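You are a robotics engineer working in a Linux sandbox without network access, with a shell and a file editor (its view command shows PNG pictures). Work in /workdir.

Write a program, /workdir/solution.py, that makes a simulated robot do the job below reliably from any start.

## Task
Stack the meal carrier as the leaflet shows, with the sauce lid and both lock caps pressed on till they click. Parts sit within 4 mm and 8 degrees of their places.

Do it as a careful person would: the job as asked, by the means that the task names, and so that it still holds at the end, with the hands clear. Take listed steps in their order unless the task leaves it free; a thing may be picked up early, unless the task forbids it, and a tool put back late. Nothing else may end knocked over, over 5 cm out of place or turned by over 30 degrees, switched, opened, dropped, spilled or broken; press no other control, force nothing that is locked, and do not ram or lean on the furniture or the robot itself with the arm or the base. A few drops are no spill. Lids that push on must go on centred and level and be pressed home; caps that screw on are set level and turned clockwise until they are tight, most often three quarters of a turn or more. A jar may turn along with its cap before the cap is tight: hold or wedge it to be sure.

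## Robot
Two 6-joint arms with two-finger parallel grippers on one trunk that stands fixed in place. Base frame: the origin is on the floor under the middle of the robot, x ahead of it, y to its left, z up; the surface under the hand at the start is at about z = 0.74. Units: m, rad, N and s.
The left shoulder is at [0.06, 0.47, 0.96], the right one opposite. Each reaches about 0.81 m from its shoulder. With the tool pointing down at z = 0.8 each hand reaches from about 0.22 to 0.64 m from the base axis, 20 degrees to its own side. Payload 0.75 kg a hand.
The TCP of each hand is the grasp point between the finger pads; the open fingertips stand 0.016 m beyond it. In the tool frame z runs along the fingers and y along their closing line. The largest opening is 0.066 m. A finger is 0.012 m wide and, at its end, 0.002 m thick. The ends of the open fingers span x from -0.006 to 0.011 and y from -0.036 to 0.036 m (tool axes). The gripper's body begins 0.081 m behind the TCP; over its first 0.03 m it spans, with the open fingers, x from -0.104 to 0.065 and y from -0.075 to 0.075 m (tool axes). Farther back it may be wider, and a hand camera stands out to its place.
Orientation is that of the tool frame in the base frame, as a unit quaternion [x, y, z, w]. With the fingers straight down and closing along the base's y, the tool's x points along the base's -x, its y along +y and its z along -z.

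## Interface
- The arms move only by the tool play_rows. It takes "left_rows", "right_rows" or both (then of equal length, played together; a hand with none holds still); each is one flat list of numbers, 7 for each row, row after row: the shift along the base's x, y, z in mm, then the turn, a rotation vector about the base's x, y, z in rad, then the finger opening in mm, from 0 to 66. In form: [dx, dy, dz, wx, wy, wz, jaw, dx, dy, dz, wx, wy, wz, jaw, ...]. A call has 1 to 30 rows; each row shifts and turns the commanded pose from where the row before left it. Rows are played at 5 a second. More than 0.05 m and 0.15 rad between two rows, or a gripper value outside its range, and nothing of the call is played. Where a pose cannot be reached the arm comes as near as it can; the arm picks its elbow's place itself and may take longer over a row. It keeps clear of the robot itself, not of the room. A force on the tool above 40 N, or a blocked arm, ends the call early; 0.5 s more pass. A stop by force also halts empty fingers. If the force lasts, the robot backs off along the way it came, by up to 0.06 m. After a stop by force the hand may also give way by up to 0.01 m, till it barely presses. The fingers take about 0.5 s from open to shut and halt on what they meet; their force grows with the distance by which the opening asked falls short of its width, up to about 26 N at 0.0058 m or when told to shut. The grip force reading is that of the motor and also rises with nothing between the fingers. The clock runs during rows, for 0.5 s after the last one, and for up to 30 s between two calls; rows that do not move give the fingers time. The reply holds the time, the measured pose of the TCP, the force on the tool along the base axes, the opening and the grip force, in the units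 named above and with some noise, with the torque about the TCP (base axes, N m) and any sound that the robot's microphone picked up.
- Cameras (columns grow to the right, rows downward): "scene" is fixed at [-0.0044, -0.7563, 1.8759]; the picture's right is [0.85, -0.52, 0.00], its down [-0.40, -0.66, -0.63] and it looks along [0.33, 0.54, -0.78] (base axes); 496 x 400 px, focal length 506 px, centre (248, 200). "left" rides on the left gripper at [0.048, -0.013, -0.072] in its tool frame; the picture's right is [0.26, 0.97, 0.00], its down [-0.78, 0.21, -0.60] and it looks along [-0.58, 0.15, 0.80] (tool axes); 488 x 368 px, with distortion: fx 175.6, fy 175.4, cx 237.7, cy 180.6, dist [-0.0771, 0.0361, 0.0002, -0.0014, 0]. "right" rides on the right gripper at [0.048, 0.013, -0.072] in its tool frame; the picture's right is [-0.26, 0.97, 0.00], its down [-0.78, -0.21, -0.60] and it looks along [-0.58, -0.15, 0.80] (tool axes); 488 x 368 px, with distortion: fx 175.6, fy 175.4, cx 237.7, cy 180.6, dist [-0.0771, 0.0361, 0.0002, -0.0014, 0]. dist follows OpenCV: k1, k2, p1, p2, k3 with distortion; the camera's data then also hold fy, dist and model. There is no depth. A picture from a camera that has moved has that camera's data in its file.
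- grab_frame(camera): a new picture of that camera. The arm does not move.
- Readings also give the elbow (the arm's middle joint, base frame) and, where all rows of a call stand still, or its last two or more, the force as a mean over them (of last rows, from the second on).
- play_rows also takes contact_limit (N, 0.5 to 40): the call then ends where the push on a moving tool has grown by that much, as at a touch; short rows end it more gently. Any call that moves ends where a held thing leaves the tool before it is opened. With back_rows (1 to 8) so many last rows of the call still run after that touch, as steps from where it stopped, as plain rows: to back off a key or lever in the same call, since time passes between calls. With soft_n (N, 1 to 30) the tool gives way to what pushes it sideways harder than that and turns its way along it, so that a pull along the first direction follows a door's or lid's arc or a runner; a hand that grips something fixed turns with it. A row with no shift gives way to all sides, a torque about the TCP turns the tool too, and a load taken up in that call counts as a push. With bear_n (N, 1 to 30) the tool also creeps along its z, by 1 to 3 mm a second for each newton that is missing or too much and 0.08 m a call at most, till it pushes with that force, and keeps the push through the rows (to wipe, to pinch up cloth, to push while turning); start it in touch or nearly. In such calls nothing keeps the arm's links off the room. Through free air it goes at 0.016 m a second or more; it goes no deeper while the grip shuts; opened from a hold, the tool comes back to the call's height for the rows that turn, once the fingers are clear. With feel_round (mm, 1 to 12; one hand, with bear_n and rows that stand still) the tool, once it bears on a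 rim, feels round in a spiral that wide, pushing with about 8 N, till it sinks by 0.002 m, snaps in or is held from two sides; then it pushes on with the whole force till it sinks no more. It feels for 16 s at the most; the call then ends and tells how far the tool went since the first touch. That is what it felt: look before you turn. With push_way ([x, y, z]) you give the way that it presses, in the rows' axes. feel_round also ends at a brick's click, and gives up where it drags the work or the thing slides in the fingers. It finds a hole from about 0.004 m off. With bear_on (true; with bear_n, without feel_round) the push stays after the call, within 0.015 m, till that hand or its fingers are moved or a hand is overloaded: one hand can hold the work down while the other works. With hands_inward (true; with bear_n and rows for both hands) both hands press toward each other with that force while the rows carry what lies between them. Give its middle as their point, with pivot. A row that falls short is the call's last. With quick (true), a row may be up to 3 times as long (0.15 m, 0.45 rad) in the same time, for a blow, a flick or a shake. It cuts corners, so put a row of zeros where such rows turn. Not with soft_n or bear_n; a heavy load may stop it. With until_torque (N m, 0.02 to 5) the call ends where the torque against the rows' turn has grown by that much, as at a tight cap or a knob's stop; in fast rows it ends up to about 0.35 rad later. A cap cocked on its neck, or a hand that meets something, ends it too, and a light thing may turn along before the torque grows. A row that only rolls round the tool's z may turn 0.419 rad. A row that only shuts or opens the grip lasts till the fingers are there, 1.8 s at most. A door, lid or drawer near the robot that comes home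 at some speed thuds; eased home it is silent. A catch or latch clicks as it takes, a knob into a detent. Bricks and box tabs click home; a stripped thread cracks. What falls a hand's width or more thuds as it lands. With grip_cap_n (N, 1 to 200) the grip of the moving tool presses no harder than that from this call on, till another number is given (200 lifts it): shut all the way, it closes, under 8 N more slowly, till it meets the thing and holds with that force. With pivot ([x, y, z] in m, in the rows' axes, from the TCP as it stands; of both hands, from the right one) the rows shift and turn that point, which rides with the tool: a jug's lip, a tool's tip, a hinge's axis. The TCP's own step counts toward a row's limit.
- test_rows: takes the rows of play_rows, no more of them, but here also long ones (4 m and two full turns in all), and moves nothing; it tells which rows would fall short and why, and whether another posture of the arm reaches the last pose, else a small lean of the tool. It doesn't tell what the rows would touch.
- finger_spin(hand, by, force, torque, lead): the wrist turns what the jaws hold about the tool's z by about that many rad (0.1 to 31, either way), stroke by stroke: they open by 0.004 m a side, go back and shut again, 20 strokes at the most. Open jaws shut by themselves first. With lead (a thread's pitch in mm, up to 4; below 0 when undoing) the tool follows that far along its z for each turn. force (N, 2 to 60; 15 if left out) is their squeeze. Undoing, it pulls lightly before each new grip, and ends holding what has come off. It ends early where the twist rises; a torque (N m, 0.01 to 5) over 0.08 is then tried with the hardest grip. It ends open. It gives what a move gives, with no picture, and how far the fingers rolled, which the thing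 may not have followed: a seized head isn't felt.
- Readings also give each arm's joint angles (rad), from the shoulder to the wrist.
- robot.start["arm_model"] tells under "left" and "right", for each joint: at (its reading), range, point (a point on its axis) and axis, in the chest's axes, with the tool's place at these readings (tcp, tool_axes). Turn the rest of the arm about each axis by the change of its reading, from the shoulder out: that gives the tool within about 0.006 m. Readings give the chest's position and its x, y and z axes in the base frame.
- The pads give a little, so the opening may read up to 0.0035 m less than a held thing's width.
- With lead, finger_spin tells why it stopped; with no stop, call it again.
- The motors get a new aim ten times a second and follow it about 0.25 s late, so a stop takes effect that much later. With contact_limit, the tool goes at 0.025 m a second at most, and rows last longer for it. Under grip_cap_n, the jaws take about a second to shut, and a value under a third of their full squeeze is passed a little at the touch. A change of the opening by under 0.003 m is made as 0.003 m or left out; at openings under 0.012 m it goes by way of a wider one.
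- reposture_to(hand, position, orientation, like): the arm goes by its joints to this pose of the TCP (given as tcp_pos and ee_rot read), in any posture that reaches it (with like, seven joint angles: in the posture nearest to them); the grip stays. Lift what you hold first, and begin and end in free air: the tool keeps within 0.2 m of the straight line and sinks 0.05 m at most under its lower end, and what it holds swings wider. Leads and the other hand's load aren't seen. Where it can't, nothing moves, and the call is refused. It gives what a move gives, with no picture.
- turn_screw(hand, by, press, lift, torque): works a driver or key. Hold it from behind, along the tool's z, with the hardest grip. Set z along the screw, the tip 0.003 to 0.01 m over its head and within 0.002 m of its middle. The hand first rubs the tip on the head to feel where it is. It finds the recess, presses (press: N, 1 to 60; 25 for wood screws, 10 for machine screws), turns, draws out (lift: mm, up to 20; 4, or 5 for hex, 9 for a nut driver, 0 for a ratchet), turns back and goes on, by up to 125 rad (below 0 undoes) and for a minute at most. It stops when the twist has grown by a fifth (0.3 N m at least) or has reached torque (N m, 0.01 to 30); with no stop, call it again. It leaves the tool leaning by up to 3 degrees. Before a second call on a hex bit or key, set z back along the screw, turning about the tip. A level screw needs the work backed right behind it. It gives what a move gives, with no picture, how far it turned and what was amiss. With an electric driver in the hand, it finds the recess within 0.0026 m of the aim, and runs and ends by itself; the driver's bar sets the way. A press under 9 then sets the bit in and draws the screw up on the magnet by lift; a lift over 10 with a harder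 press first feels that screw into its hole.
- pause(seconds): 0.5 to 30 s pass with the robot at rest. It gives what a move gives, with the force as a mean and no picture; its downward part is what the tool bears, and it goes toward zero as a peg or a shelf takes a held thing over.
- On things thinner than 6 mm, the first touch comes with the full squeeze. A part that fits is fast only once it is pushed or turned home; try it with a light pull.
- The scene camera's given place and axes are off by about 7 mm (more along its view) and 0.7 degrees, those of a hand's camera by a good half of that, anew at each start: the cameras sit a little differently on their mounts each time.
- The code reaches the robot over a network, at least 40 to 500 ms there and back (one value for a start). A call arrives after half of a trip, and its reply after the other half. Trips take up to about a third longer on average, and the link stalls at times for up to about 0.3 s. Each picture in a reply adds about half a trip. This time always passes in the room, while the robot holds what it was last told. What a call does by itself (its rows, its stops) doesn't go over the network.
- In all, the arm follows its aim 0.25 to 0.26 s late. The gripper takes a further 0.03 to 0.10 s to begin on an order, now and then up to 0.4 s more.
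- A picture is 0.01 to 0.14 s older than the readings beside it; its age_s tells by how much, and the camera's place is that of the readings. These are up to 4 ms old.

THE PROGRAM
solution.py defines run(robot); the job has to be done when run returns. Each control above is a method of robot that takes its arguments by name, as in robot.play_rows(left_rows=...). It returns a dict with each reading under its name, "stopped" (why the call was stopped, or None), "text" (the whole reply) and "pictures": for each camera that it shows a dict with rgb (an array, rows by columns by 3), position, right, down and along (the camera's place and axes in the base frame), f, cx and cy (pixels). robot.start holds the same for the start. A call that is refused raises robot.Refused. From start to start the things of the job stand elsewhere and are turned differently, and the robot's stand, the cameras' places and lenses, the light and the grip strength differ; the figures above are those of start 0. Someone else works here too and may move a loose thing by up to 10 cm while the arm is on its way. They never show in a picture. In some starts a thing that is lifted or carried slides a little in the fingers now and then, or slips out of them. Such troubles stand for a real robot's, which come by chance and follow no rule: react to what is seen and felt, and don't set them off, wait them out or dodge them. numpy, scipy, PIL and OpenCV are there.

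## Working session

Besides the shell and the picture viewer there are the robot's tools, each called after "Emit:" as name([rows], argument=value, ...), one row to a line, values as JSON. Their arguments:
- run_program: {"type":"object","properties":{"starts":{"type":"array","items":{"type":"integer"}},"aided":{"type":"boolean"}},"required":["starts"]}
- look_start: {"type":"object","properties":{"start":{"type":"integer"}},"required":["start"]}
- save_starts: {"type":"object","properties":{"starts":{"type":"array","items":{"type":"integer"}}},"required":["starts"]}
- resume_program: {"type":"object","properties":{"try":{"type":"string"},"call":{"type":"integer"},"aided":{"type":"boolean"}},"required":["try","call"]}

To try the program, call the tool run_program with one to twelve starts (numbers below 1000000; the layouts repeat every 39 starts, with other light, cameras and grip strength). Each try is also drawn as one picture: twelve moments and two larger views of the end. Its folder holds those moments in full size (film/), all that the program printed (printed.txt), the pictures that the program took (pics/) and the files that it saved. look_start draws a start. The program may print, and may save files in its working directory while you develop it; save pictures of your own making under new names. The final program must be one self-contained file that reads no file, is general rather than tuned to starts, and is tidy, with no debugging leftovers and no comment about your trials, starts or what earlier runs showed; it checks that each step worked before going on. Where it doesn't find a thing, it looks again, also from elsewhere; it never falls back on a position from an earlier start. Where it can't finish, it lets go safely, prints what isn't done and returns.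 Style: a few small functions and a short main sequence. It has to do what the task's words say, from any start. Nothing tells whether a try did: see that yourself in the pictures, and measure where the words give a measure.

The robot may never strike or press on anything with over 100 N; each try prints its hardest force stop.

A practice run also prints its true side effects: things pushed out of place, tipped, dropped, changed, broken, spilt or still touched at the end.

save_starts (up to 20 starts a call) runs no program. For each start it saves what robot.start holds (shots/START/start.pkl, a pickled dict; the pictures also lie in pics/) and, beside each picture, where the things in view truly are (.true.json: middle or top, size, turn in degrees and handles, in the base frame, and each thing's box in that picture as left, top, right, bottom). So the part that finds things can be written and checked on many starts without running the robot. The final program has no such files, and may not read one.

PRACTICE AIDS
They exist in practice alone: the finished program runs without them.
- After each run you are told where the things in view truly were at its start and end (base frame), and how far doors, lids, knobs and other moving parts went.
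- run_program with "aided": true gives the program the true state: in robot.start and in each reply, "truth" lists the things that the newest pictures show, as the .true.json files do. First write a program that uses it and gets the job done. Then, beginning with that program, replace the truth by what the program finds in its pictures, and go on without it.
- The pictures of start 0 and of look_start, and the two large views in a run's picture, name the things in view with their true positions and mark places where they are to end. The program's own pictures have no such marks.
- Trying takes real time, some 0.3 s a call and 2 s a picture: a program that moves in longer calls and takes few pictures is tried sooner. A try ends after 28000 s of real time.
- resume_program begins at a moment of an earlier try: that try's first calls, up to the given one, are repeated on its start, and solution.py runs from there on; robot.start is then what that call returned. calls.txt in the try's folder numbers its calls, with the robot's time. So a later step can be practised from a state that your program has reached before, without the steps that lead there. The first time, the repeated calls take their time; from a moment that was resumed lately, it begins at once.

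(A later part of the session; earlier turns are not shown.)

```bash
cd /workdir; cat src/7_job.py
```

```text
# ---------------------------------------------------------------- looking, taking and setting down

# Right-hand poses that together show the whole table: x, y, z, bearing, tilt, roll. The first is the place of rest.
SURVEY = [(0.30, -0.44, 1.05, 10, 0, 0), (0.50, -0.50, 1.05, -10, 22, 10), (0.42, -0.36, 1.06, 15, 0, -85),
          (0.50, -0.22, 1.05, 5, 20, -10), (0.37, -0.16, 1.05, 25, 48, 0), (0.40, -0.12, 1.04, 80, 18, 0),
          (0.29, -0.14, 1.04, -10, 5, 0), (0.42, -0.38, 1.07, -15, -8, 10)]
WORKPLACE = np.array([0.318, 0.0])     # where both hands reach over the frame's rods
WORK_AREA = rim(0.135, TABLE, 0.01) + [*WORKPLACE, 0]
OFFERS = np.array([shift(*place) @ about(2, yaw * DEG) for yaw in range(0, 360, 20)     # from hand to hand
                   for place in corners((0.28, 0.36, 0.44), spread(-0.24, 0.24, 0.09), (0.97, 1.03))])


def survey_posture(arm, x, y, z, bearing, tilt, roll):
    return arm.joints(shift(x, y * arm.sign, z) @ about(2, bearing * arm.sign * DEG)
                      @ about(1, np.pi - tilt * DEG) @ about(2, roll * arm.sign * DEG))


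class Cell:
    """The two arms and what they know of the table."""

    def __init__(self, robot):
        self.robot, self.world, self.arms = robot, World(), []
        self.arms += [Arm(robot, self.world.belief, side, self.arms) for side in ("left", "right")]
        self.bounds = None      # corners of an area that is sure to be table

    def other(self, arm):
        return self.arms[arm is self.arms[0]]

    def room(self, arm, *clouds):
        other = self.other(arm)
        return Room([part.skin() for part in self.world.others(arm.held)]
                    + [arm_skin(other, other.q, loaded_hand(other)), *clouds])

    def move(self, arm, q):
        room = self.room(arm)
        path = q is not None and np.isfinite(q).all() and (room.route(arm, q, 0.022) or room.route(arm, q, 0.008))
        if not path or not arm.follow(path):
            raise Trouble("there is no free way")

    def park(self, arm):
        q = survey_posture(arm, *SURVEY[0])
        if size(q - arm.q) > 0.15:
            self.move(arm, q)

    def grab(self, arm):
        other = self.other(arm)
        picture = self.robot.grab_frame(camera=arm.side)["pictures"][arm.side]
        return View(arm, picture, [(hand_shape(round(other.width / MM)), other.pose())])

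    def look(self, arm, part, around=None):
        """Take a picture and learn from what is near. Tells how well the part fits it; None if it is out of sight."""
        view, middle = self.grab(arm), (around or part).pose()[:2, 3]
        near = [other for other in self.world.others() if size(other.pose()[:2, 3] - middle) < 0.2]
        match = self.world.update(view, near, suspect=part).get(part)
        return match and match.quality

    def sweep(self, arm):
        """Pictures from all of the arm's survey poses."""
        views = []
        for place in SURVEY:
            arm.follow([survey_posture(arm, *place)])
            views.append(self.grab(arm))
        arm.follow([survey_posture(arm, *SURVEY[0])])
        return views

    def survey(self):
        """Calibrate the arms and find all parts."""
        for arm in self.arms:
            T = shift(x=-0.02, z=max(0, 1.04 - arm.pose()[2, 3])) @ arm.pose()
            wrist = T[:3, 3] - HAND * T[:3, 2] - arm.shoulder
            arm.line(shift(*wrist * min(0, 0.59 / size(wrist) - 1)) @ T, 0.03)
            arm.follow([survey_posture(arm, *SURVEY[0])])
        views = [view for arm in self.arms for view in self.sweep(arm)]
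        start = self.world.belief.cov.copy()
        self.world.calibrate(views)
        chart = Chart(views)
        for part in self.world.parts:
            for sighting in [] if part.parent else self.world.search(part, chart)[:1]:
                if sighting.rating > 0.2:
                    self.world.enter(part, sighting.pose)
        self.world.replay(views, start)
        for part in self.world.parts:
            if not part.known and part.hold:
                self.find(part)
        outlines = np.vstack([part.skin() for part in self.world.others() if part.name != "leaflet"])[:, :2]
        self.bounds = outlines.min(0), outlines.max(0)

    def view_of(self, points, ranges, shun, part):
        """A picture of some points, in a list, taken by the nearest free hand that can get a sight of them."""
        for arm in sorted(self.arms, key=lambda arm: size(arm.shoulder - points[0])):
            if not arm.held:
                self.park(self.other(arm))
                arm.jaw = 66
                q = vantage(arm, self.room(arm), points, self.world.screens(part), ranges, shun)
                with contextlib.suppress(Trouble):
                    self.move(arm, q)
                    view = self.grab(arm)
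                    self.world.update(view, self.world.others(part))
                    return [view]
        return []

    def examine(self, part, T):
        """The best sightings of a part round the pose T, in close pictures from two sides."""
        points = carry(T, part.shape.skin[::20])
        ranges = [0.13 + np.ptp(points, axis=0).max() * 0.9, 0.24, 0.33]
        views = self.view_of(points, ranges, (), part)
        for eye in [view.pose[:3, 3] for view in views]:
            views += self.view_of(points, ranges, [eye, np.r_[2 * points.mean(0)[:2] - eye[:2], eye[2]]], part)
        return self.world.search(part, Chart(views, T[:2, 3] - 0.19, T[:2, 3] + 0.19))

    def scan(self, part):
        """The best sightings of a part on the whole table, in pictures taken at other places each time."""
        places = np.array(corners((0.33, 0.56), (0.42, 0.14, -0.14, -0.42), [TABLE])) + DICE.normal(0, 0.02, (8, 3))
        views = [view for place in sorted(places, key=lambda place: place[1])
                 for view in self.view_of(place[None], [0.3, 0.36], [place + DICE.normal(size=3)], part)]
        return self.world.search(part, Chart(views))

    def sightings(self, part):
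        """Sightings from close by: first round the part's last place, then all over the table."""
        def at(T, sightings):
            return [sighting for sighting in sightings if size(sighting.pose[:2, 3] - T[:2, 3]) < 0.035]

        for sighting in self.examine(part, part.pose())[:2] if part.known else ():
            yield from at(part.pose(), [sighting]) or at(sighting.pose, self.examine(part, sighting.pose))
        for sighting in self.scan(part)[:3]:
            yield from at(sighting.pose, self.examine(part, sighting.pose))

    def find(self, part):
        """Look for a part again."""
        if part.parent and part.parent.name == "board":
            self.find(part.parent)
        best = Sighting(0, None, [])
        for sighting in self.sightings(part):
            best = sighting if sighting.rating > best.rating else best
            if best.rating > SEEN:
                break
        if best.rating < 0.2:
            raise Trouble(f"the {part.name} is nowhere to be seen", part)
        self.world.enter(part, best.pose)
        for view in best.views:
            self.world.update(view, [part])

    def approach(self, arm, part, reach):
        """Bring the open fingers round the part in stages, looking at each."""
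        self.move(arm, arm.joints(part.pose() @ reach @ BACK))
        part.loosen(part.doubt(0.3, 2, 3, 0.3))
        for back, onward in ((0.07, 0.032), (0.032, 0.002), (0.002, None)):
            quality = self.look(arm, part)
            off = size((inv(arm.pose()) @ part.pose() @ reach)[:3, 3] - [0, 0, back])
            if quality is not None and quality < SEEN or off > 0.007 + 0.2 * back:
                arm.line(arm.pose() @ BACK @ shift(z=back), partly=True)
                raise Trouble("it is not where it was")
            if onward:
                arm.line(part.pose() @ reach @ shift(z=-onward), contact_limit=20)
        arm.home_in(part.pose() @ reach, 0.0011)

    def pick(self, part, plan):
        """Take hold of a part where it lies, or take it over from the other hand."""
        arm, other, hold = plan.arm, self.other(plan.arm), part.hold
        if not other.held:
            self.park(other)
        arm.jaw = hold.opening
        self.approach(arm, part, plan.reach)
        if hold.push:
            arm.press(part.pose() @ plan.reach, hold.push)
        arm.grip(0)
        if not hold.widths[0] < arm.width / MM < hold.widths[1]:
            self.withdraw(arm, hold.opening)
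            raise Trouble("the fingers missed it")
        slip = inv(hold.pads) @ inv(arm.pose()) @ part.pose() @ plan.grip @ hold.pads
        slip = pose(slip[:3, 3] * [1, 0, 1], turn_of(slip) * [0, 1, 0])
        part.reset(arm.pose() @ hold.pads @ slip @ inv(plan.grip @ hold.pads),
                   SLIDE * [1.5, 0.5, 3 if part.shape.turns else 1, 0.6, 1, 0.6], arm, plan.grip @ hold.pads)
        arm.held = part
        if other.held:
            other.held = None
            self.withdraw(other, 66)

    def raise_clear(self, arm):
        """Raise the held part clear of what stands close round it."""
        skin = arm.held.skin()
        round_it = np.vstack([other.skin() for other in self.world.others(arm.held)])
        round_it = round_it[cKDTree(skin[:, :2]).query(round_it[:, :2], distance_upper_bound=0.01)[0] < 0.01]
        height = round_it[:, 2].max(initial=0) + 0.007 - skin[:, 2].min()
        arm.line(shift(z=max(height, LIFT[2, 3])) @ arm.pose(), 0.01)

    def lift(self, arm):
        self.raise_clear(arm)
        if (self.look(arm, arm.held) or 0) < SEEN:
            raise Trouble("it is not held as it should be")

    def withdraw(self, arm, opening):
        arm.grip(opening)
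        arm.line(arm.pose() @ BACK, partly=True)

    def release(self, arm, T, sigma, base=None):
        """Let go of what the arm holds; it is taken to come to rest at T."""
        part, arm.held = arm.held, None
        part.reset(T, sigma, base)
        self.withdraw(arm, part.hold.opening)

    def set_down(self, arm, reserved=WORK_AREA):
        """Leave the held part at a free place on the table, clear of the reserved points."""
        part, room = arm.held, self.room(arm)
        spots, prices = free_spots(self, part, reserved, arm)
        tools = spots @ inv(part.local)
        tools = np.stack([LIFT @ tools, tools, tools @ BACK], axis=1)
        best = cheapest(prices + effort(arm, tools),
                        lambda i: room.crowding(arm, arm.joints(tools[i]), part.hold.opening))
        if best is None:
            raise Trouble("there is no place to set it down")
        self.move(arm, arm.joints(tools[best][0]))
        self.look(arm, part)
        arm.line(spots[best] @ inv(part.local), 0.01, contact_limit=20)
        arm.press(spots[best] @ inv(part.local), 1)
        self.release(arm, spots[best], part.doubt(0.1, 4, 4, 0.2))
        if (self.look(arm, part) or 0) < SEEN:
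            self.find(part)

    def plan_aside(self, part, reserved=WORK_AREA):
        spots, prices = map(np.concatenate, zip(*(free_spots(self, part, reserved, arm) for arm in self.arms)))
        return choose(self.arms, self.world, part, np.stack([LIFT @ spots, spots], axis=1), prices[:, None])

    def put_aside(self, part, reserved=WORK_AREA):
        """Take a part to a free place on the table where it is easy to pick up."""
        plan = self.plan_aside(part, reserved)
        if not plan:
            raise Trouble("it cannot be reached")
        self.pick(part, plan)
        self.lift(plan.arm)
        self.set_down(plan.arm, reserved)

    def offer(self, part):
        """Take up a plate that lies flat by its edges and hold it upright for the other hand, if that can be done."""
        takes = OFFERS[:, None] @ part.holds[0].grips
        for arm in sorted(self.arms, key=lambda arm: size(arm.shoulder - part.pose()[:3, 3])):
            prices = effort(self.other(arm), np.stack([takes, takes @ BACK, LIFT @ takes], axis=2)).min(1)
            plan = choose([arm], self.world, part, OFFERS[:, None], prices[:, None])
            if plan:
                self.pick(part, plan)
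                self.lift(arm)
                self.move(arm, arm.joints(OFFERS[plan.course] @ inv(part.local)))
                part.loosen(SLIDE, inv(part.local) @ part.hold.pads)
                self.look(arm, part)
                return True
        return False

    def free_hands(self):
        """Set down whatever is held, and open a hand that has lost its load."""
        for arm in self.arms:
            if arm.held:
                self.raise_clear(arm)
                self.set_down(arm)
            elif arm.jaw == 0:
                self.withdraw(arm, 30)

    def retire(self):
        """End with both hands empty and clear, as far as that can be done."""
        for step in [self.free_hands] * 2 + [functools.partial(self.park, arm) for arm in self.arms * 2]:
            with contextlib.suppress(Trouble):
                step()


# Tilts at which to leave a fallen part, and their prices: so that it stands up, lies handier, or falls on its side.
TIPPED = {"lock cap": [(16, 0), (90, 15), (112, 25)], "handle": [(29, 0), (-29, 0), (96, 15), (-96, 15)],
          "divider": [(0, 0), (90, 15), (-90, 15)]}


def free_spots(cell, part, reserved, arm):
    """The best poses in which an arm can leave a part on the table, and their prices."""
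    taken = cKDTree(np.vstack([other.skin() for other in cell.world.others(part)] + [reserved])[:, :2])
    low, high = np.maximum(cell.bounds[0] + 0.04, [0.25, -0.46]), np.minimum(cell.bounds[1] - 0.04, [0.62, 0.55])
    places = np.array(corners(spread(low[0], high[0], 0.02), spread(low[1], high[1], 0.02), [TABLE]))
    to_work, to_shoulder, to_part = (size(places[:, :2] - p[:2]) for p in (WORKPLACE, arm.shoulder, part.pose()[:, 3]))
    places = places[(to_work > 0.135) & (to_shoulder < 0.575) & (to_part > 0.03)]
    yaws = np.arange(0, 180, 30 if part.shape.turns else 180) * DEG
    spots = (shift(*places.T)[:, None] @ about(2, yaws)).reshape(-1, 4, 4)
    outline = part.shape.skin[::len(part.shape.skin) // 80 + 1]
    gaps = taken.query(carry(spots, outline)[..., :2], distance_upper_bound=0.07)[0].min(1).clip(None, 0.07)
    reach = size(spots[:, :2, 3] - arm.shoulder[:2])
    prices = 10 * (1 - gaps / 0.07) ** 2 + ((reach - 0.42) / 0.15) ** 2 + 3 * size(spots[:, :2, 3] - part.pose()[:2, 3])
    best = [i for i in np.argsort(prices)[:40] if gaps[i] > 0.01][::1 if part.shape.turns else 4]
    ways = about(2, np.arange(0, 360, 180 if part.shape.turns else 20) * DEG)
    extras = np.zeros(len(ways))
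    if part.name in TIPPED and (part.fallen or part.name == "divider"):
        homeward = unit(arm.shoulder - spots[best, :3, 3]) @ ways[:, :3, 1].T
        extras = np.concatenate([price + 3 * homeward * (tilt == 90) for tilt, price in TIPPED[part.name]], axis=1)
        ways = np.concatenate([ways @ about(0, tilt * DEG) for tilt, _ in TIPPED[part.name]])
        ways = shift(z=-carry(ways, part.shape.skin)[..., 2].min(1)) @ ways
    return (spots[best, None] @ ways).reshape(-1, 4, 4), (prices[best, None] + extras).ravel()
```

```bash
cd /workdir; cat src/8_task.py; cat dev/tail.py dev/drop_tail.py
```

```text
# ---------------------------------------------------------------- the frame

ROD, ROD_TOP = 0.071, 0.938


def off_workplace(T):
    """How far frame poses lie from the workplace, as a share of what is allowed."""
    return size(T[..., :2, 3] - WORKPLACE) / 0.03


def drags(frame):
    """Courses on which the frame trails behind a rod to the workplace, or half way, and which rod leads (0 or 1)."""
    courses, rods = [], []
    for rod in (0, 1):
        start = frame.pose() @ about(2, rod * np.pi)
        grip = (start @ shift(x=ROD))[:3, 3]
        ways = np.array(corners(spread(0.22, 0.44, 0.011), spread(-0.12, 0.12, 0.011), [grip[2]])) - grip
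        ways = ways[:, None] * np.linspace(0, 1, 13)[:, None]
        heading = np.arctan2(ways[:, -1:, 1], ways[:, -1:, 0])
        skew = 2 * np.arctan(np.tan((yaw_of(start) - heading) / 2) * np.exp(-size(ways) / 0.16))
        T = shift(*np.moveaxis(grip + ways, -1, 0)) @ about(2, heading + skew) @ shift(x=-ROD) @ about(2, rod * np.pi)
        T = T[(off_workplace(T[:, -1]) < 0.55) & (abs(skew[:, 0]) < 125 * DEG)]
        courses += [T[:, ::2], T[:, :7]]
        rods += [rod] * 2 * len(T)
    return np.concatenate(courses), np.array(rods)


def blockers(world, frame, course):
    """The parts in the way of the frame on a course, and the ground that it needs."""
    foot = frame.shape.skin[frame.shape.skin[:, 2] < 0.001][::5]
    ground = carry(course, foot).reshape(-1, 3)
    tree = cKDTree(ground[:, :2])
    return [part for part in world.others(frame)
            if part.hold and tree.query(part.skin()[::5, :2], distance_upper_bound=0.02)[0].min() < 0.02], ground


def plan_drag(cell, frame):
    """The best plan to drag the frame and its course; (None, None) if its rods cannot be reached."""
    courses, rods = drags(frame)
    left = off_workplace(courses[:, -1])
    prices = 3 * (np.array([len(blockers(cell.world, frame, course)[0]) for course in courses]) + left + (left > 0.55))
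    fitting = rods[:, None] == (frame.hold.grips[:, 0, 3] < 0)
    plan = choose(cell.arms, cell.world, frame, courses, np.where(fitting, prices[:, None], np.inf))
    return plan, courses[plan.course] if plan else None


def drag(cell, frame, plan, course):
    cell.pick(frame, plan)
    for T in course:
        plan.arm.line(shift(z=0.016) @ T @ plan.grip, 0.012, touching=True, rest=0)
    plan.arm.line(course[-1] @ plan.grip, 0.008, touching=True)
    cell.release(plan.arm, course[-1], frame.doubt(0.1, 10, 10, 0.2))
    cell.find(frame)


def bring_frame(cell, frame):
    """Drag the frame to the workplace if it is not there and can be reached, first clearing its way."""
    leeway = 2 if any(part.parent is frame for part in cell.world.parts) else 1
    for _ in range(12):
        plan, course = plan_drag(cell, frame) if off_workplace(frame.pose()) > leeway else (None, None)
        if not plan:
            return
        parts, ground = blockers(cell.world, frame, course)
        if parts:
            attempt(cell, Cell.put_aside, parts[0], np.vstack([ground, WORK_AREA]))
        else:
            drag(cell, frame, plan, course)


# ---------------------------------------------------------------- stacking

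Seat = namedtuple("Seat", "base local entry snaps")
SEATED = (0.2, 0.6, 0.8, 0.3)     # the play of a part in its seat: tilt, turn, sideways, height
# For each go at a seat: how much to allow for the arm's last sideways drift, and how much to aim off at random.
TRIES = [(0, 0), (0, 0), (1, 0), (0, 1), (0.7, 1), (0, 1)]


def seat(base, height, entry, x=0, yaw=0, snaps=False):
    """A part's place on another, and from how far above it is lowered in; in mm and degrees."""
    return Seat(base, shift(x * MM, 0, height * MM) @ about(2, yaw * DEG), entry * MM, snaps)


def hover(seat):
    """How far above its seat a part is clear of the rods."""
    return max(seat.entry + 0.015, ROD_TOP + 0.007 - (seat.base.pose() @ seat.local)[2, 3])


def astray(part, T, rise):
    """Whether the part is away from the pose T, or any point of it is off by more than `rise` in height."""
    error = inv(T) @ part.pose()
    yaw = np.sin(yaw_of(error)) * bool(part.shape.turns)
    heights = (carry(error, part.shape.skin) - part.shape.skin)[:, 2]
    return size(error[:2, 3]) > 0.004 or abs(error[2, 3]) > 0.0035 or abs(heights).max() > rise or abs(yaw) > 0.1


def inspect(cell, part, base, arms, touched=False):
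    """Look at a held part and at the stack; both may have shifted, the more so if they have touched."""
    pads = inv(part.local) @ part.hold.pads
    part.loosen(SLIDE * (1.2 if touched else 0.5), pads)
    part.loosen(np.eye(6)[0] * part.hold.roll * touched, shift(*pads[:3, 3]))
    pile = [other for other in cell.world.others() if other.root() is base.root()]
    for other in pile:
        other.quality = 0
        if base.rides_on(other):
            other.loosen(other.doubt(0, 0.3, 0.3, 0) * (2 if touched else 1) * (0.5 if other.parent else 1))
    seen = max(cell.look(arm, part, base) or 0 for arm in arms)
    if 0 < max(other.quality for other in pile) < 0.25:
        raise Trouble("the frame is not where it was", base.root())
    return seen


def post_watcher(cell, arm, part, tool, seat):
    """Bring the other hand's camera to where it sees the part go in, out of the working arm's way."""
    watcher, hand = cell.other(arm), loaded_hand(arm)
    postures = arm.joints(np.array([tool(height) for height in spread(hover(seat), 0, 0.04)] + [tool(0) @ BACK]))
    postures = np.vstack([postures, np.linspace(arm.q, postures[0], 6)])
    swept = arm_skin(arm, postures[np.isfinite(postures).all(1)], hand).reshape(-1, 3)
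    points = carry(tool(seat.entry - 0.01) @ part.local, part.shape.edges[::4, :3])
    screens = [(hand_shape(round(arm.width / MM)), tool(seat.entry))]
    screens += [(other.shape, other.pose()) for other in cell.world.others(part) if other.pose()[2, 3] > 0.743]
    watcher.jaw = 66
    q = vantage(watcher, cell.room(watcher, swept), points, screens, [0.17, 0.2, 0.23, 0.27],
                [(tool(seat.entry) @ arm.camera.local)[:3, 3]])
    with contextlib.suppress(Trouble):
        cell.move(watcher, q)
    return watcher


def line_up(cell, arm, part, tool, seat):
    """Make sure that the stack is still there, hold the part over its seat, and post the other hand to watch."""
    inspect(cell, part, seat.base, [post_watcher(cell, arm, part, tool, seat)])
    cell.move(arm, arm.joints(tool(hover(seat))))
    watcher = post_watcher(cell, arm, part, tool, seat)
    if inspect(cell, part, seat.base, [arm, watcher]) < SEEN:
        raise Trouble("it is not held as it should be")
    arm.line(tool(hover(seat)))
    return watcher


def insert(cell, arm, part, seat):
    """Lower the held part into its seat, watched from two sides, and press it home if it snaps."""
    def goal(height):
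        return shift(z=height) @ seat.base.pose() @ seat.local

    def tool(height):
        return goal(height) @ offset @ inv(part.local)

    offset, drift = np.eye(4), np.zeros(2)
    watcher = line_up(cell, arm, part, tool, seat)
    depth = seat.entry - 0.026 if seat.entry > 0.04 else 0
    for allowance, jitter in TRIES:
        offset = shift(*-allowance * drift) @ twist(jitter * DICE.uniform(-1, 1, 6) * part.doubt(0, 1.5, 1.2, 0))
        arm.line(tool(seat.entry), contact_limit=22)
        inspect(cell, part, seat.base, [arm, watcher])
        arm.home_in(tool(seat.entry), 0.0006)
        arm.heard = ""
        arm.line(tool(depth + 0.002), 0.005, touching=True, contact_limit=22)
        arm.press(tool(depth), 2)
        drift = (inv(goal(depth) @ offset) @ part.pose())[:2, 3].clip(-0.0015, 0.0015)
        inspect(cell, part, seat.base, [arm, watcher], touched=True)
        if "snap" not in arm.heard and astray(part, goal(depth), 0.011):
            continue
        offset = np.eye(4)
        if depth:
            arm.line(tool(0.003), 0.01, touching=True, contact_limit=22)
            arm.press(tool(0), 2)
        for force in (7, 10, 13, 16):
            if seat.snaps and "snap" not in arm.heard:
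                arm.press(tool(0), force)
        part.snapped = "snap" in arm.heard
        if part.snapped or not seat.snaps:
            arm.press(tool(0), 0)
            cell.release(arm, goal(0), part.doubt(*SEATED), seat.base)
            return watcher
    raise Trouble("it does not go in")


def sits(part, seat):
    return part.snapped if seat.snaps else not astray(part, seat.base.pose() @ seat.local, 0.005)


def assume_seated(part, seat):
    part.reset(seat.base.pose() @ seat.local, part.doubt(*SEATED), seat.base)


def level(part):
    """Whether a part stands straight enough to go to its seat in one grip; a wall is straightened by the pads."""
    return tilt_of(part.pose()) < (25 if part.hold.widths[1] < 8 else 5) * DEG


def make_handier(cell, part):
    """Offer an awkward part to the other hand, or move it, or else move the loose part that is next to it."""
    if part.hold.push and cell.offer(part):
        return
    tree = cKDTree(part.skin())
    loose = [other for other in cell.world.others(part) if other.hold and not other.parent and other.name != "frame"]
    gaps = [tree.query(other.skin()[::5])[0].min() for other in loose]
    if min(gaps, default=1) > 0.07 or cell.plan_aside(part):
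        cell.put_aside(part)
    else:
        attempt(cell, Cell.put_aside, loose[np.argmin(gaps)], np.vstack([WORK_AREA, part.skin()]))


def stack(cell, part, seat):
    """Take a part to its seat, by way of a handier place if need be, and check that it sits there."""
    if sits(part, seat):
        return assume_seated(part, seat)
    attempt(cell, bring_frame, seat.base.root())
    turns = about(2, np.arange(0, 360, 180 if part.shape.turns else 15) * DEG)
    seats = seat.base.pose() @ seat.local @ turns
    courses = shift(z=np.array([hover(seat), seat.entry, 0])) @ seats[:, None]
    for moves_left in range(3, -1, -1):
        if not level(part):
            cell.find(part)
        plan = level(part) and choose(cell.arms, cell.world, part, courses)
        if plan:
            break
        if not moves_left:
            raise Trouble("no grip suits its place")
        make_handier(cell, part)
    cell.pick(part, plan)
    cell.lift(plan.arm)
    seat = seat._replace(local=seat.local @ turns[plan.course])
    watcher = insert(cell, plan.arm, part, seat)
    seen = max(cell.look(arm, part) or 0 for arm in (plan.arm, watcher))
    if not sits(part, seat) or seen < 0.25 and not seat.snaps:
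        assume_seated(part, seat)
        raise Trouble("it does not seem to sit right")


def attempt(cell, action, part, *arguments):
    """Try an action on a part a few times; after each mishap free the hands and find the part again."""
    lost = None
    for _ in range(5):
        try:
            if lost:
                cell.free_hands()
                cell.find(lost)
            return action(cell, part, *arguments)
        except Trouble as trouble:
            print(f"{part.name}: {trouble}")
            lost = trouble.lost or part
    raise Trouble(f"gave up on the {part.name}")


def all_round(height):
    return shift(z=height * MM) @ about(2, np.arange(0, 180, 15) * DEG)


def either_way(*values):
    return tuple(sign * value for value in values for sign in (-1, 1))


LEANING = (0,) + either_way(15, 25, 33, 39, 43, 47)     # tilts of the hand


def add_pot(world, colour):
    """A pot is taken by its wall, away from its ears and from the slots for the divider."""
    bearings = np.array(either_way(20, 32) if colour == "blue" else either_way(5, 18, 32))
    walls = about(2, np.r_[bearings, 180 + bearings] * DEG) @ shift(0, 0.0563, 0.0395)
    return world.add(colour + " pot", pot_shape(colour), 60, hold(walls, (0,) + either_way(12, 25), (0.7, 6), 26))


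def add_divider(world):
    """The divider starts in its rack on the board. It is taken by its faces or, if it lies flat, by its edges."""
    board = world.add("board", board_shape(), 0)
    top = shift(np.array([-0.015, 0, 0.015]), 0, 0.0255)
    edges = np.array([shift(x * MM, 0, 0.017) @ about(0, t * DEG) for x in either_way(22, 40) for t in (-90, 90)])
    standing = hold(top, LEANING[:7], (0.7, 6), 26, leans=(0,) + either_way(7, 14, 21))
    flat = hold(edges, LEANING[:9], (29, 37), 46, depth=1.6, push=3)
    divider = world.add("divider", divider_shape(), 5, standing, flat)
    divider.reset(shift(0, 0.05, 0.009), divider.doubt(0.5, 0.5, 1, 0.2), board)
    return divider


def add_handle(world):
    """The handle is taken by its bar; on its side, also by its plate."""
    standing = hold(shift(z=[0.0352]), LEANING, (12, 20), 44, depth=9, roll=5)
    places = shift(np.array([0, -0.052, 0.052]), 0, np.array([0.0352, 0.0035, 0.0035]))
    sides = np.concatenate([places @ about(0, tilt * DEG) for tilt in either_way(83, 96, 108)])
    return world.add("handle", handle_shape(), 15, standing, hold(sides, LEANING, (3, 20), 26))


def list_parts(world):
    """Enter the parts, those that are easiest to find first. Gives the leaflet's steps."""
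    world.add("leaflet", leaflet_shape(), 0)
    blue, yellow, red = (add_pot(world, colour) for colour in ("blue", "yellow", "red"))
    lids = [world.add("lid", lid_shape(), 60, hold(all_round(11), LEANING, (13, 21), 44)) for _ in range(3)]
    rods = np.concatenate([shift(x) @ all_round(125) for x in (ROD, -ROD)])
    frame = world.add("frame", frame_shape(), 62, hold(rods, (45, 60), (0.7, 7), 44, depth=34))
    divider, handle = add_divider(world), add_handle(world)
    tub_shape = puck_shape(20, 28, "yellow").circle(18, 28)
    tub = world.add("sauce tub", tub_shape, 22, hold(all_round(19), LEANING, (34, 42), 62))
    sauce_lid = world.add("sauce lid", puck_shape(23.4, 9.4, "green"), 25, hold(all_round(7.5), LEANING, (41, 49), 66))
    any_way = hold(all_round(13.5), LEANING + either_way(55, 65, 78, 90, 110, 145), (14, 22), 38)
    caps = [world.add("lock cap", cap_shape(), 15, any_way) for _ in range(2)]
    return [
        (blue, seat(frame, 5, 163)), (divider, seat(blue, 3, 57, yaw=90)), (lids[0], seat(blue, 41, 20)),
        (yellow, seat(frame, 62, 106)), (tub, seat(yellow, 3, 13)), (sauce_lid, seat(tub, 22.4, 10, snaps=True)),
        (lids[1], seat(yellow, 41, 20)), (red, seat(frame, 119, 49)), (lids[2], seat(red, 41, 20)),
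        (handle, seat(frame, 176, 29)),
        (caps[0], seat(frame, 185, 18, x=71, snaps=True)), (caps[1], seat(frame, 185, 18, x=-71, snaps=True))]


def run(robot):
    cell = Cell(robot)
    steps = list_parts(cell.world)
    try:
        cell.survey()
        while steps:
            attempt(cell, stack, *steps[0])
            steps.pop(0)
    except Trouble as trouble:
        print(f"Stopped: {trouble}. Not stacked: {', '.join(part.name for part, _ in steps)}.")
    cell.retire()


# ---- development logging (not part of the final file)
import pickle, time, traceback
_NAMES={'blue pot':'blue carrier pot','yellow pot':'yellow carrier pot','red pot':'red carrier pot','lid':'carrier lid','frame':'carrier frame','handle':'carrier handle','leaflet':'meal carrier leaflet','board':'drying board','divider':'pot divider'}
_LOG=[];_TXT=[];_S={'n':0,'clock':0,'truth':[],'cell':None}
def _say(*a): _TXT.append('%4d %6.1f '%(_S['n'],_S['clock'])+' '.join(str(x) for x in a))
def _f(v,k=1000,n=1): return '['+' '.join('%.*f'%(n,x*k) for x in np.ravel(v))+']'
class _Spy:
    def __init__(s,r): s.r=r;s.start=r.start;s.Refused=r.Refused
    def __getattr__(s,name):
        def call(**k):
            _S['n']+=1;d=getattr(s.r,name)(**k);_S['clock']=d.get('clock',_S['clock'])
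            e={a:b for a,b in d.items() if a!='pictures'}
            if d.get('pictures'):
                e['pictures']={c:{a:b for a,b in p.items() if a!='rgb'} for c,p in d['pictures'].items()};_S['truth']=d.get('truth') or []
            _LOG.append(('call',_S['n'],name,k,e))
            if d.get('stopped') or d.get('heard') or 'out of reach' in d.get('text',''): _say('   *',name,'stopped:',d.get('stopped'),'heard:',d.get('heard'),'OOR' if 'out of reach' in d.get('text','') else '')
            return d
        return call
def _snap(cell):
    B=cell.world.belief.bodies;ix=lambda b:B.index(b) if b is not None else None
    out=[]
    for b in B:
        d={k:(v.copy() if isinstance(v,np.ndarray) else v) for k,v in b.__dict__.items() if isinstance(v,(np.ndarray,float,int,bool,str))}
        for k in('parent','held'):
            if hasattr(b,k): d[k]=('ref',ix(getattr(b,k)))
        out.append(d)
    return cell.world.belief.cov.copy(),out
def _err(p):
    c=[t for t in _S['truth'] if t['name']==_NAMES.get(p.name,p.name)]
    if not c: return None
    X=p.pose();m=carry(X,(p.shape.skin.min(0)+p.shape.skin.max(0))[None]/2)[0]
    t=min(c,key=lambda t:size(m-t['centre']))
    return m-t['centre'],((yaw_of(X)/DEG-t['yaw']+90)%180-90 if p.shape.turns else 0),t
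def _tell(p):
    e=_err(p)
    if e is None: return '%s z%.0f t%.0f'%(p.name,p.pose()[2,3]*1000,tilt_of(p.pose())/DEG)
    return '%s err%s y%.1f t%.0f/%d true%s foot%.0f'%(p.name,_f(e[0]),e[1],tilt_of(p.pose())/DEG,e[2]['tilt'],_f(e[2]['centre'][:2],n=0),e[2]['foot_top_z'][0]*1000)
def _wrap(owner,name,before=None,after=None):
    f=owner[name] if isinstance(owner,dict) else getattr(owner,name)
    def g(*a,**k):
        if before: before(*a,**k)
        r=f(*a,**k)
        if after: after(r,*a,**k)
        return r
    owner.__setitem__(name,g) if isinstance(owner,dict) else setattr(owner,name,g)
_M={}
def _keep(r,w,view,parts,*a,**k): _M.clear();_M.update(r)
_wrap(World,'update',after=_keep)
def _look0(cell,arm,part,*a,**k): _LOG.append(('snap',_S['n']+1,arm.side,cell.world.belief.bodies.index(part),_snap(cell)));_S['was']=part.pose()
def _look1(r,cell,arm,part,*a,**k):
    m=_M.get(part);base=_S.get('base')
    _say('  look',arm.side[0],'q%.2f w%.0f'%(m.quality,m.weight) if m else 'unseen','moved',_f(part.pose()[:3,3]-_S['was'][:3,3]),_tell(part),
         *(['|','q%.2f'%_M[base].quality if _M.get(base) else 'unseen',_tell(base)] if base is not None and base is not part else []))
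_wrap(Cell,'look',_look0,_look1)
_wrap(Cell,'survey',after=lambda r,c:_say('survey',' | '.join('%s %s'%(p.name,_f(p.pose()[:3,3],n=0)) for p in c.world.others())))
_wrap(World,'search',after=lambda r,w,p,*a,**k:_say('  search',p.name,*['%.2f %s t%.0f'%(q,_f(T[:3,3],n=0),tilt_of(T)/DEG) for q,T,_ in r[:2]]))
_wrap(Cell,'pick',lambda c,p,plan:_say('pick',p.name,plan.arm.side,'tilt %.0f'%(tilt_of(-p.pose()@plan.reach)/DEG)),lambda r,c,p,plan:_say('  width %.1f'%(plan.arm.width*1000)))
_wrap(Cell,'find',lambda c,p,*a,**k:_say('find',p.name))
_wrap(Cell,'put_aside',lambda c,p,*a:(_S.update(base=None),_say('aside',p.name)))
_wrap(globals(),'stack',lambda c,p,s:(_S.update(base=s.base),_say('STACK',p.name)))
_wrap(Cell,'release',lambda c,arm,*a,**k:_say('  release'))
def _home(r,arm,T,*a,**k): _say('  home',_f(T[:3,3]-arm.pose()[:3,3]),_f(turn_of(T@inv(arm.pose())),1/DEG))
_wrap(Arm,'home_in',after=_home)
_wrap(Arm,'press',after=lambda r,arm,T,f,*a,**k:_say('  press',f,_f(T[:3,3]-arm.pose()[:3,3]),_f(turn_of(T@inv(arm.pose())),1/DEG)))
_wrap(Cell,'__init__',after=lambda r,c,*a:_S.update(cell=c))
_print=print
def print(*a): _say('!!',*a);_print(*a)
_run=run
def run(robot):
    t=time.process_time()
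    try: _run(_Spy(robot))
    except Exception: print(traceback.format_exc()[-700:])
    _say('end cpu %.0f'%(time.process_time()-t))
    open('log.txt','w').write('\n'.join(_TXT)+'\n');pickle.dump(_LOG,open('log.pkl','wb'))


# ---- practice: let parts fall on purpose to rehearse the recoveries
_TODROP=[]
def _drop(r,cell,arm):
    part=arm.held
    if part not in _TODROP: return
    _TODROP.remove(part);X0=part.pose();rng=np.random.default_rng(int(X0[0,3]*1e6))
    tree=cKDTree(np.vstack([o.skin() for o in cell.world.others(part) if o.name!='board' or part.name!='divider' or rng.random()<.5])[:,:2])
    best=None
    for k in range(400):
        p=X0[:2,3]+rng.normal(0,.1,2);T=shift(*p,TABLE+rng.uniform(.04,.07))@about(2,rng.normal(0,.5))@about(rng.integers(2),rng.normal(0,.15))@shift(*-X0[:3,3])@X0
        q=arm.joints(T@inv(part.local))
        if .27<p[0]<.62 and p[1]>-.5 and size(p-arm.shoulder[:2])<.58 and np.isfinite(arm.strain(q)) and tree.query(carry(T,part.shape.skin)[:,:2])[0].min()>.045-k*.00005 and cell.room(arm).gaps(arm_skin(arm,q,loaded_hand(arm))).min()>.015: break
    else: return _say('no drop place')
    cell.move(arm,q);arm.jaw=max(part.hold.opening,30)
    if part.name=='divider': arm.jaw=5
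    T=part.pose();arm.held=None
    if part.name=='divider': arm.grip(12);arm.jaw=30
    with contextlib.suppress(Trouble): arm.line(shift(*rng.normal(0,.01,2),.05)@arm.pose(),.03)
    part.reset(shift(z=TABLE-T[2,3])@T,doubt(5,5,10,10))
    raise Trouble('dropped on purpose')
_wrap(Cell,'lift',after=_drop)
def _right(cell,part):
    if part in _TODROP: cell.put_aside(part)
    for _ in range(4):
        if not level(part): cell.find(part)
        if level(part): return _say('RIGHTED',part.name)
        make_handier(cell,part)
    raise Trouble('not righted')
def _run(robot):
    cell=Cell(robot);steps=list_parts(cell.world);P={p.name:p for p,_ in steps}
    cell.survey()
    try:
        attempt(cell,stack,*steps[0]);_TODROP.append(P['divider'])
        attempt(cell,stack,*steps[1]);_say('DIVIDER DONE')
    except Trouble as t: print('FAILED',t)
    for part in [steps[-1][0],steps[-2][0],P['sauce tub']]:
        try: _S['base']=None;_TODROP.append(part);cell.free_hands();attempt(cell,_right,part)
        except Trouble as t: print('FAILED',t)
    cell.retire()
```

```bash
cd /workdir; for s in 234 237 243 245 247; do echo == $s; grep -E '!!|STACK|pick|aside|RIGHTED|DIVIDER|stopped: [^N]' runs/034_start$s/log.txt | cut -c1-150 | tr '\n' ';' | sed 's/  */ /g' | cut -c1-2600; echo; done
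```

```text
== 234
 38 55.6 STACK blue pot; 38 55.6 aside handle; 38 55.6 pick handle left tilt 0; 56 113.1 pick frame left tilt 60; 79 153.4 pick blue pot left tilt 25; 111 205.6 STACK divider; 111 205.6 pick divider right tilt 15; 126 228.1 !! divider: dropped on purpose; 134 256.9 STACK divider; 142 296.5 pick divider right tilt 4; 159 334.1 pick divider left tilt 15; 196 388.2 DIVIDER DONE; 196 388.2 aside lock cap; 196 388.2 pick lock cap right tilt 15; 209 409.8 !! lock cap: dropped on purpose; 221 444.5 aside lock cap; 221 444.5 pick lock cap right tilt 26; 241 496.1 RIGHTED lock cap; 241 496.1 aside lock cap; 241 496.1 pick lock cap right tilt 0; 254 523.6 !! lock cap: dropped on purpose; 266 562.4 aside lock cap; 266 562.4 pick lock cap right tilt 35; 290 637.5 aside lid; 290 637.5 pick lid right tilt 15; 310 681.6 aside lid; 310 681.6 pick lid right tilt 15; 330 726.9 aside lock cap; 330 726.9 pick lock cap right tilt 22; 346 766.9 !! lock cap: not righted; 351 778.0 RIGHTED lock cap; 351 778.0 aside sauce tub; 351 778.0 pick sauce tub right tilt 15; 364 806.6 !! sauce tub: dropped on purpose; 368 816.3 RIGHTED sauce tub;

== 237
 38 54.7 STACK blue pot; 38 54.7 aside lid; 38 54.7 pick lid left tilt 25; 56 124.2 aside lid; 56 124.2 pick lid right tilt 0; 75 156.2 aside handle; 75 156.2 pick handle left tilt 0; 92 185.2 pick frame left tilt 60; 114 219.7 pick blue pot left tilt 25; 146 272.1 STACK divider; 146 272.1 pick divider right tilt 15; 160 297.4 !! divider: dropped on purpose; 164 303.5 STACK divider; 164 303.5 pick divider right tilt 15; 199 360.3 DIVIDER DONE; 199 360.3 aside lock cap; 199 360.3 pick lock cap right tilt 15; 213 383.4 !! lock cap: dropped on purpose; 217 391.8 RIGHTED lock cap; 217 391.8 aside lock cap; 217 391.8 pick lock cap right tilt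 0; 229 415.5 !! lock cap: dropped on purpose; 234 427.6 RIGHTED lock cap; 234 427.6 aside sauce tub; 234 427.6 pick sauce tub right tilt 4; 247 451.0 !! sauce tub: dropped on purpose; 255 475.4 RIGHTED sauce tub;

== 243
 38 54.0 STACK blue pot; 38 54.0 aside handle; 38 54.0 pick handle left tilt 0; 55 123.5 pick frame left tilt 45; 78 167.8 pick blue pot left tilt 25; 112 224.7 STACK divider; 112 224.7 pick divider right tilt 15; 126 248.7 !! divider: dropped on purpose; 130 260.8 STACK divider; 134 272.6 pick divider right tilt 0; 150 309.0 pick divider left tilt 16; 187 361.1 DIVIDER DONE; 187 361.1 aside lock cap; 187 361.1 pick lock cap right tilt 15; 199 382.9 !! lock cap: dropped on purpose; 237 486.4 aside lock cap; 237 486.4 pick lock cap right tilt 32; 259 526.0 RIGHTED lock cap; 259 526.0 aside lock cap; 259 526.0 pick lock cap right tilt 0; 272 551.6 !! lock cap: dropped on purpose; 284 577.4 aside lock cap; 284 577.4 pick lock cap right tilt 36; 306 639.2 aside lid; 306 639.2 pick lid right tilt 15; 328 680.8 aside lid; 328 680.8 pick lid right tilt 15; 333 700.6 !! lid: it is not where it was; 341 712.6 aside lid; 341 712.6 pick lid right tilt 15; 364 746.3 aside lid; 364 746.3 pick lid right tilt 15; 381 782.7 !! lock cap: not righted; 390 806.9 aside lock cap; 390 806.9 !! lock cap: it cannot be reached; 398 844.2 aside lock cap; 398 844.2 !! lock cap: it cannot be reached; 406 871.7 aside lock cap; 406 871.7 !! lock cap: it cannot be reached; 406 871.7 !! FAILED gave up on the lock cap; 406 871.7 aside sauce tub; 406 871.7 pick sauce tub right tilt 25; 418 898.2 !! sauce tub: dropped on purpose; 426 914.6 RIGHTED sauce tub;

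== 245
 38 57.7 STACK blue pot; 38 57.7 aside handle; 38 57.7 pick handle left tilt 0; 57 115.2 aside sauce tub; 57 115.2 pick sauce tub left tilt 15; 74 145.2 pick frame left tilt 60; 96 180.7 pick blue pot left tilt 25; 134 243.1 STACK divider; 134 243.1 pick divider right tilt 15; 147 269.7 !! divider: dropped on purpose; 151 280.0 STACK divider; 155 295.3 pick divider right tilt 1; 171 333.7 pick divider left tilt 14; 206 386.1 DIVIDER DONE; 206 386.1 aside lock cap; 206 386.1 pick lock cap right tilt 33; 220 410.0 !! lock cap: dropped on purpose; 224 416.5 RIGHTED lock cap; 224 416.5 aside lock cap; 224 416.5 pick lock cap right tilt 33; 235 440.2 !! lock cap: dropped on purpose; 243 467.1 RIGHTED lock cap; 243 467.1 aside sauce tub; 243 467.1 pick sauce tub left tilt 0; 256 494.2 !! sauce tub: dropped on purpose; 282 562.5 !! sauce tub: the sauce tub is nowhere to be seen; 312 650.4 !! sauce tub: the sauce tub is nowhere to be seen; 342 735.4 !! sauce tub: the sauce tub is nowhere to be seen; 376 836.1 !! sauce tub: the sauce tub is nowhere to be seen; 376 836.1 !! FAILED gave up on the sauce tub;

== 247
 38 56.0 STACK blue pot; 38 56.0 aside handle; 38 56.0 pick handle left tilt 15; 55 119.2 pick frame right tilt 60; 59 129.9 !! frame: it is not where it was; 67 150.9 pick frame right tilt 60; 89 190.2 pick blue pot left tilt 25; 122 245.7 STACK divider; 122 245.7 pick divider right tilt 17; 138 272.5 !! divider: dropped on purpose; 142 282.8 STACK divider; 150 322.1 pick divider right tilt 1; 159 353.0 * play_rows stopped: stopped in row 1 (right hand): the force on the tool passed its limit at 40 N (the readings are from after the sto; 163 361.3 pick divider left tilt 15; 200 415.6 DIVIDER DONE; 200 415.6 aside lock cap; 200 415.6 pick lock cap right tilt 15; 213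 436.9 !! lock cap: dropped on purpose; 225 467.2 aside lock cap; 225 467.2 pick lock cap right tilt 0; 247 506.5 aside lock cap; 247 506.5 pick lock cap right tilt 31; 274 551.2 RIGHTED lock cap; 274 551.2 aside lock cap; 274 551.2 pick lock cap right tilt 0; 286 576.6 !! lock cap: dropped on purpose; 290 586.8 RIGHTED lock cap; 290 586.8 aside sauce tub; 290 586.8 pick sauce tub right tilt 15; 301 607.5 !! sauce tub: dropped on purpose; 306 617.8 RIGHTED sauce tub;
```

```bash
cd /workdir; cat dev/lg.sh; dev/lg.sh 034_start247 150 166 170; echo; dev/lg.sh 034_start245 206 262 170
```

```text
#!/bin/sh
# lg.sh run from to
awk -v a=$2 -v b=$3 '$1>=a && $1<=b' /workdir/runs/$1/log.txt | sed -e 's/ | unseen.*//' -e 's/moved \[[^]]*\] //' -e 's/  */ /g' -e 's/play_rows stopped: //' | cut -c1-${4:-170}
 150 322.1 search divider 0.44 [468 -357 742] t90 0.38 [548 -313 742] t90
 150 322.1 pick divider right tilt 1
 152 343.1 look r q0.61 w61 divider err[-2.2 -2.6 1.7] y-0.2 t89/90 true[486 -364] foot740
 154 346.3 look r q0.68 w58 divider err[-2.3 -2.5 1.4] y-0.2 t89/90 true[486 -364] foot740
 156 348.7 look r q0.65 w51 divider err[-2.3 -2.6 1.3] y-0.0 t89/90 true[486 -364] foot740
 157 350.1 home [0.9 0.4 -1.4] [0.2 -0.5 -0.0]
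 158 352.1 press 3 [0.3 0.4 -1.2] [-0.1 -0.3 -0.7]
 159 353.0 * stopped in row 1 (right hand): the force on the tool passed its limit at 40 N (the readings are from after the stop); the commanded pose is now the measured 
 159 353.0 width 33.1
 161 354.9 look r q0.50 w36 divider err[-3.3 -3.2 0.9] y-0.1 t90/90 true[481 -361] foot777
 163 361.3 look r q0.68 w35 divider err[-1.9 -1.2 1.4] y0.6 t1/179 true[278 80] foot965
 163 361.3 pick divider left tilt 15
 165 365.2 look l q0.62 w59 divider err[-2.2 0.9 1.7] y0.3 t1/179 true[279 80] foot965 | q0.65 blue pot err[-2.0 0.2 0.4] y0.3 t0/0 true[320 6] foot745

 206 386.1 look r q0.51 w38 divider err[-1.0 -2.9 1.2] y-0.1 t1/0 true[315 3] foot748 | q0.55 blue pot err[-1.2 -4.7 0.6] y-0.2 t0/0 true[315 5] foot745
 206 386.1 DIVIDER DONE
 206 386.1 aside lock cap
 206 386.1 pick lock cap right tilt 33
 209 394.5 look r q0.67 w43 lock cap err[1.1 -4.4 0.5] y0.0 t0/0 true[699 -193] foot740
 211 397.3 look r q0.71 w48 lock cap err[1.6 -4.5 0.4] y0.0 t0/0 true[699 -193] foot740
 213 400.0 look r q0.69 w48 lock cap err[1.6 -4.6 0.4] y0.0 t0/0 true[699 -193] foot740
 215 402.6 home [0.5 -0.8 0.7] [-0.1 -0.2 0.0]
 216 404.0 width 18.7
 218 405.9 look r q0.70 w27 lock cap err[2.1 -4.2 0.3] y0.0 t1/1 true[697 -193] foot776
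 220 410.0 !! lock cap: dropped on purpose
 220 410.0 find lock cap
 224 416.5 search lock cap 0.50 [598 -420 740] t0 0.16 [570 -312 759] t90
 224 416.5 RIGHTED lock cap
 224 416.5 aside lock cap
 224 416.5 pick lock cap right tilt 33
 226 426.2 look r q0.65 w43 lock cap err[0.9 -3.7 0.4] y0.0 t0/0 true[643 -129] foot740
 228 429.0 look r q0.71 w47 lock cap err[1.3 -3.7 0.4] y0.0 t0/0 true[643 -129] foot740
 230 431.4 look r q0.69 w49 lock cap err[1.3 -3.9 0.4] y0.0 t0/0 true[643 -129] foot740
 230 431.4 home [0.2 0.4 -2.0] [-0.2 -0.3 -0.0]
 231 433.7 width 18.9
 233 435.6 look r q0.80 w28 lock cap err[1.0 -3.9 -0.0] y0.0 t0/0 true[642 -129] foot777
 235 440.2 !! lock cap: dropped on purpose
 235 440.2 find lock cap
 239 451.3 search lock cap 0.52 [600 -419 740] t0 0.36 [443 -377 750] t90
 243 467.1 search lock cap 0.62 [599 -419 740] t0
 243 467.1 RIGHTED lock cap
 243 467.1 aside sauce tub
 243 467.1 pick sauce tub left tilt 0
 246 480.3 look l q0.77 w102 sauce tub err[0.1 -2.8 -0.1] y0.0 t0/0 true[602 463] foot740
 248 483.2 look l q0.78 w106 sauce tub err[0.3 -2.7 -0.1] y0.0 t0/0 true[602 463] foot740
 250 485.5 look l q0.72 w110 sauce tub err[0.2 -2.7 -0.1] y0.0 t0/0 true[602 463] foot740
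 251 486.9 home [0.3 0.8 1.0] [0.0 -0.3 0.1]
 252 488.4 width 38.6
 254 490.2 look l q0.69 w73 sauce tub err[-0.4 -2.3 0.5] y0.0 t1/1 true[602 463] foot774
 256 494.2 * None heard: thud 
 256 494.2 !! sauce tub: dropped on purpose
 256 494.2 find sauce tub
 257 498.7 * None heard: thud 
 260 504.8 search sauce tub 0.12 [614 375 740] t0
```

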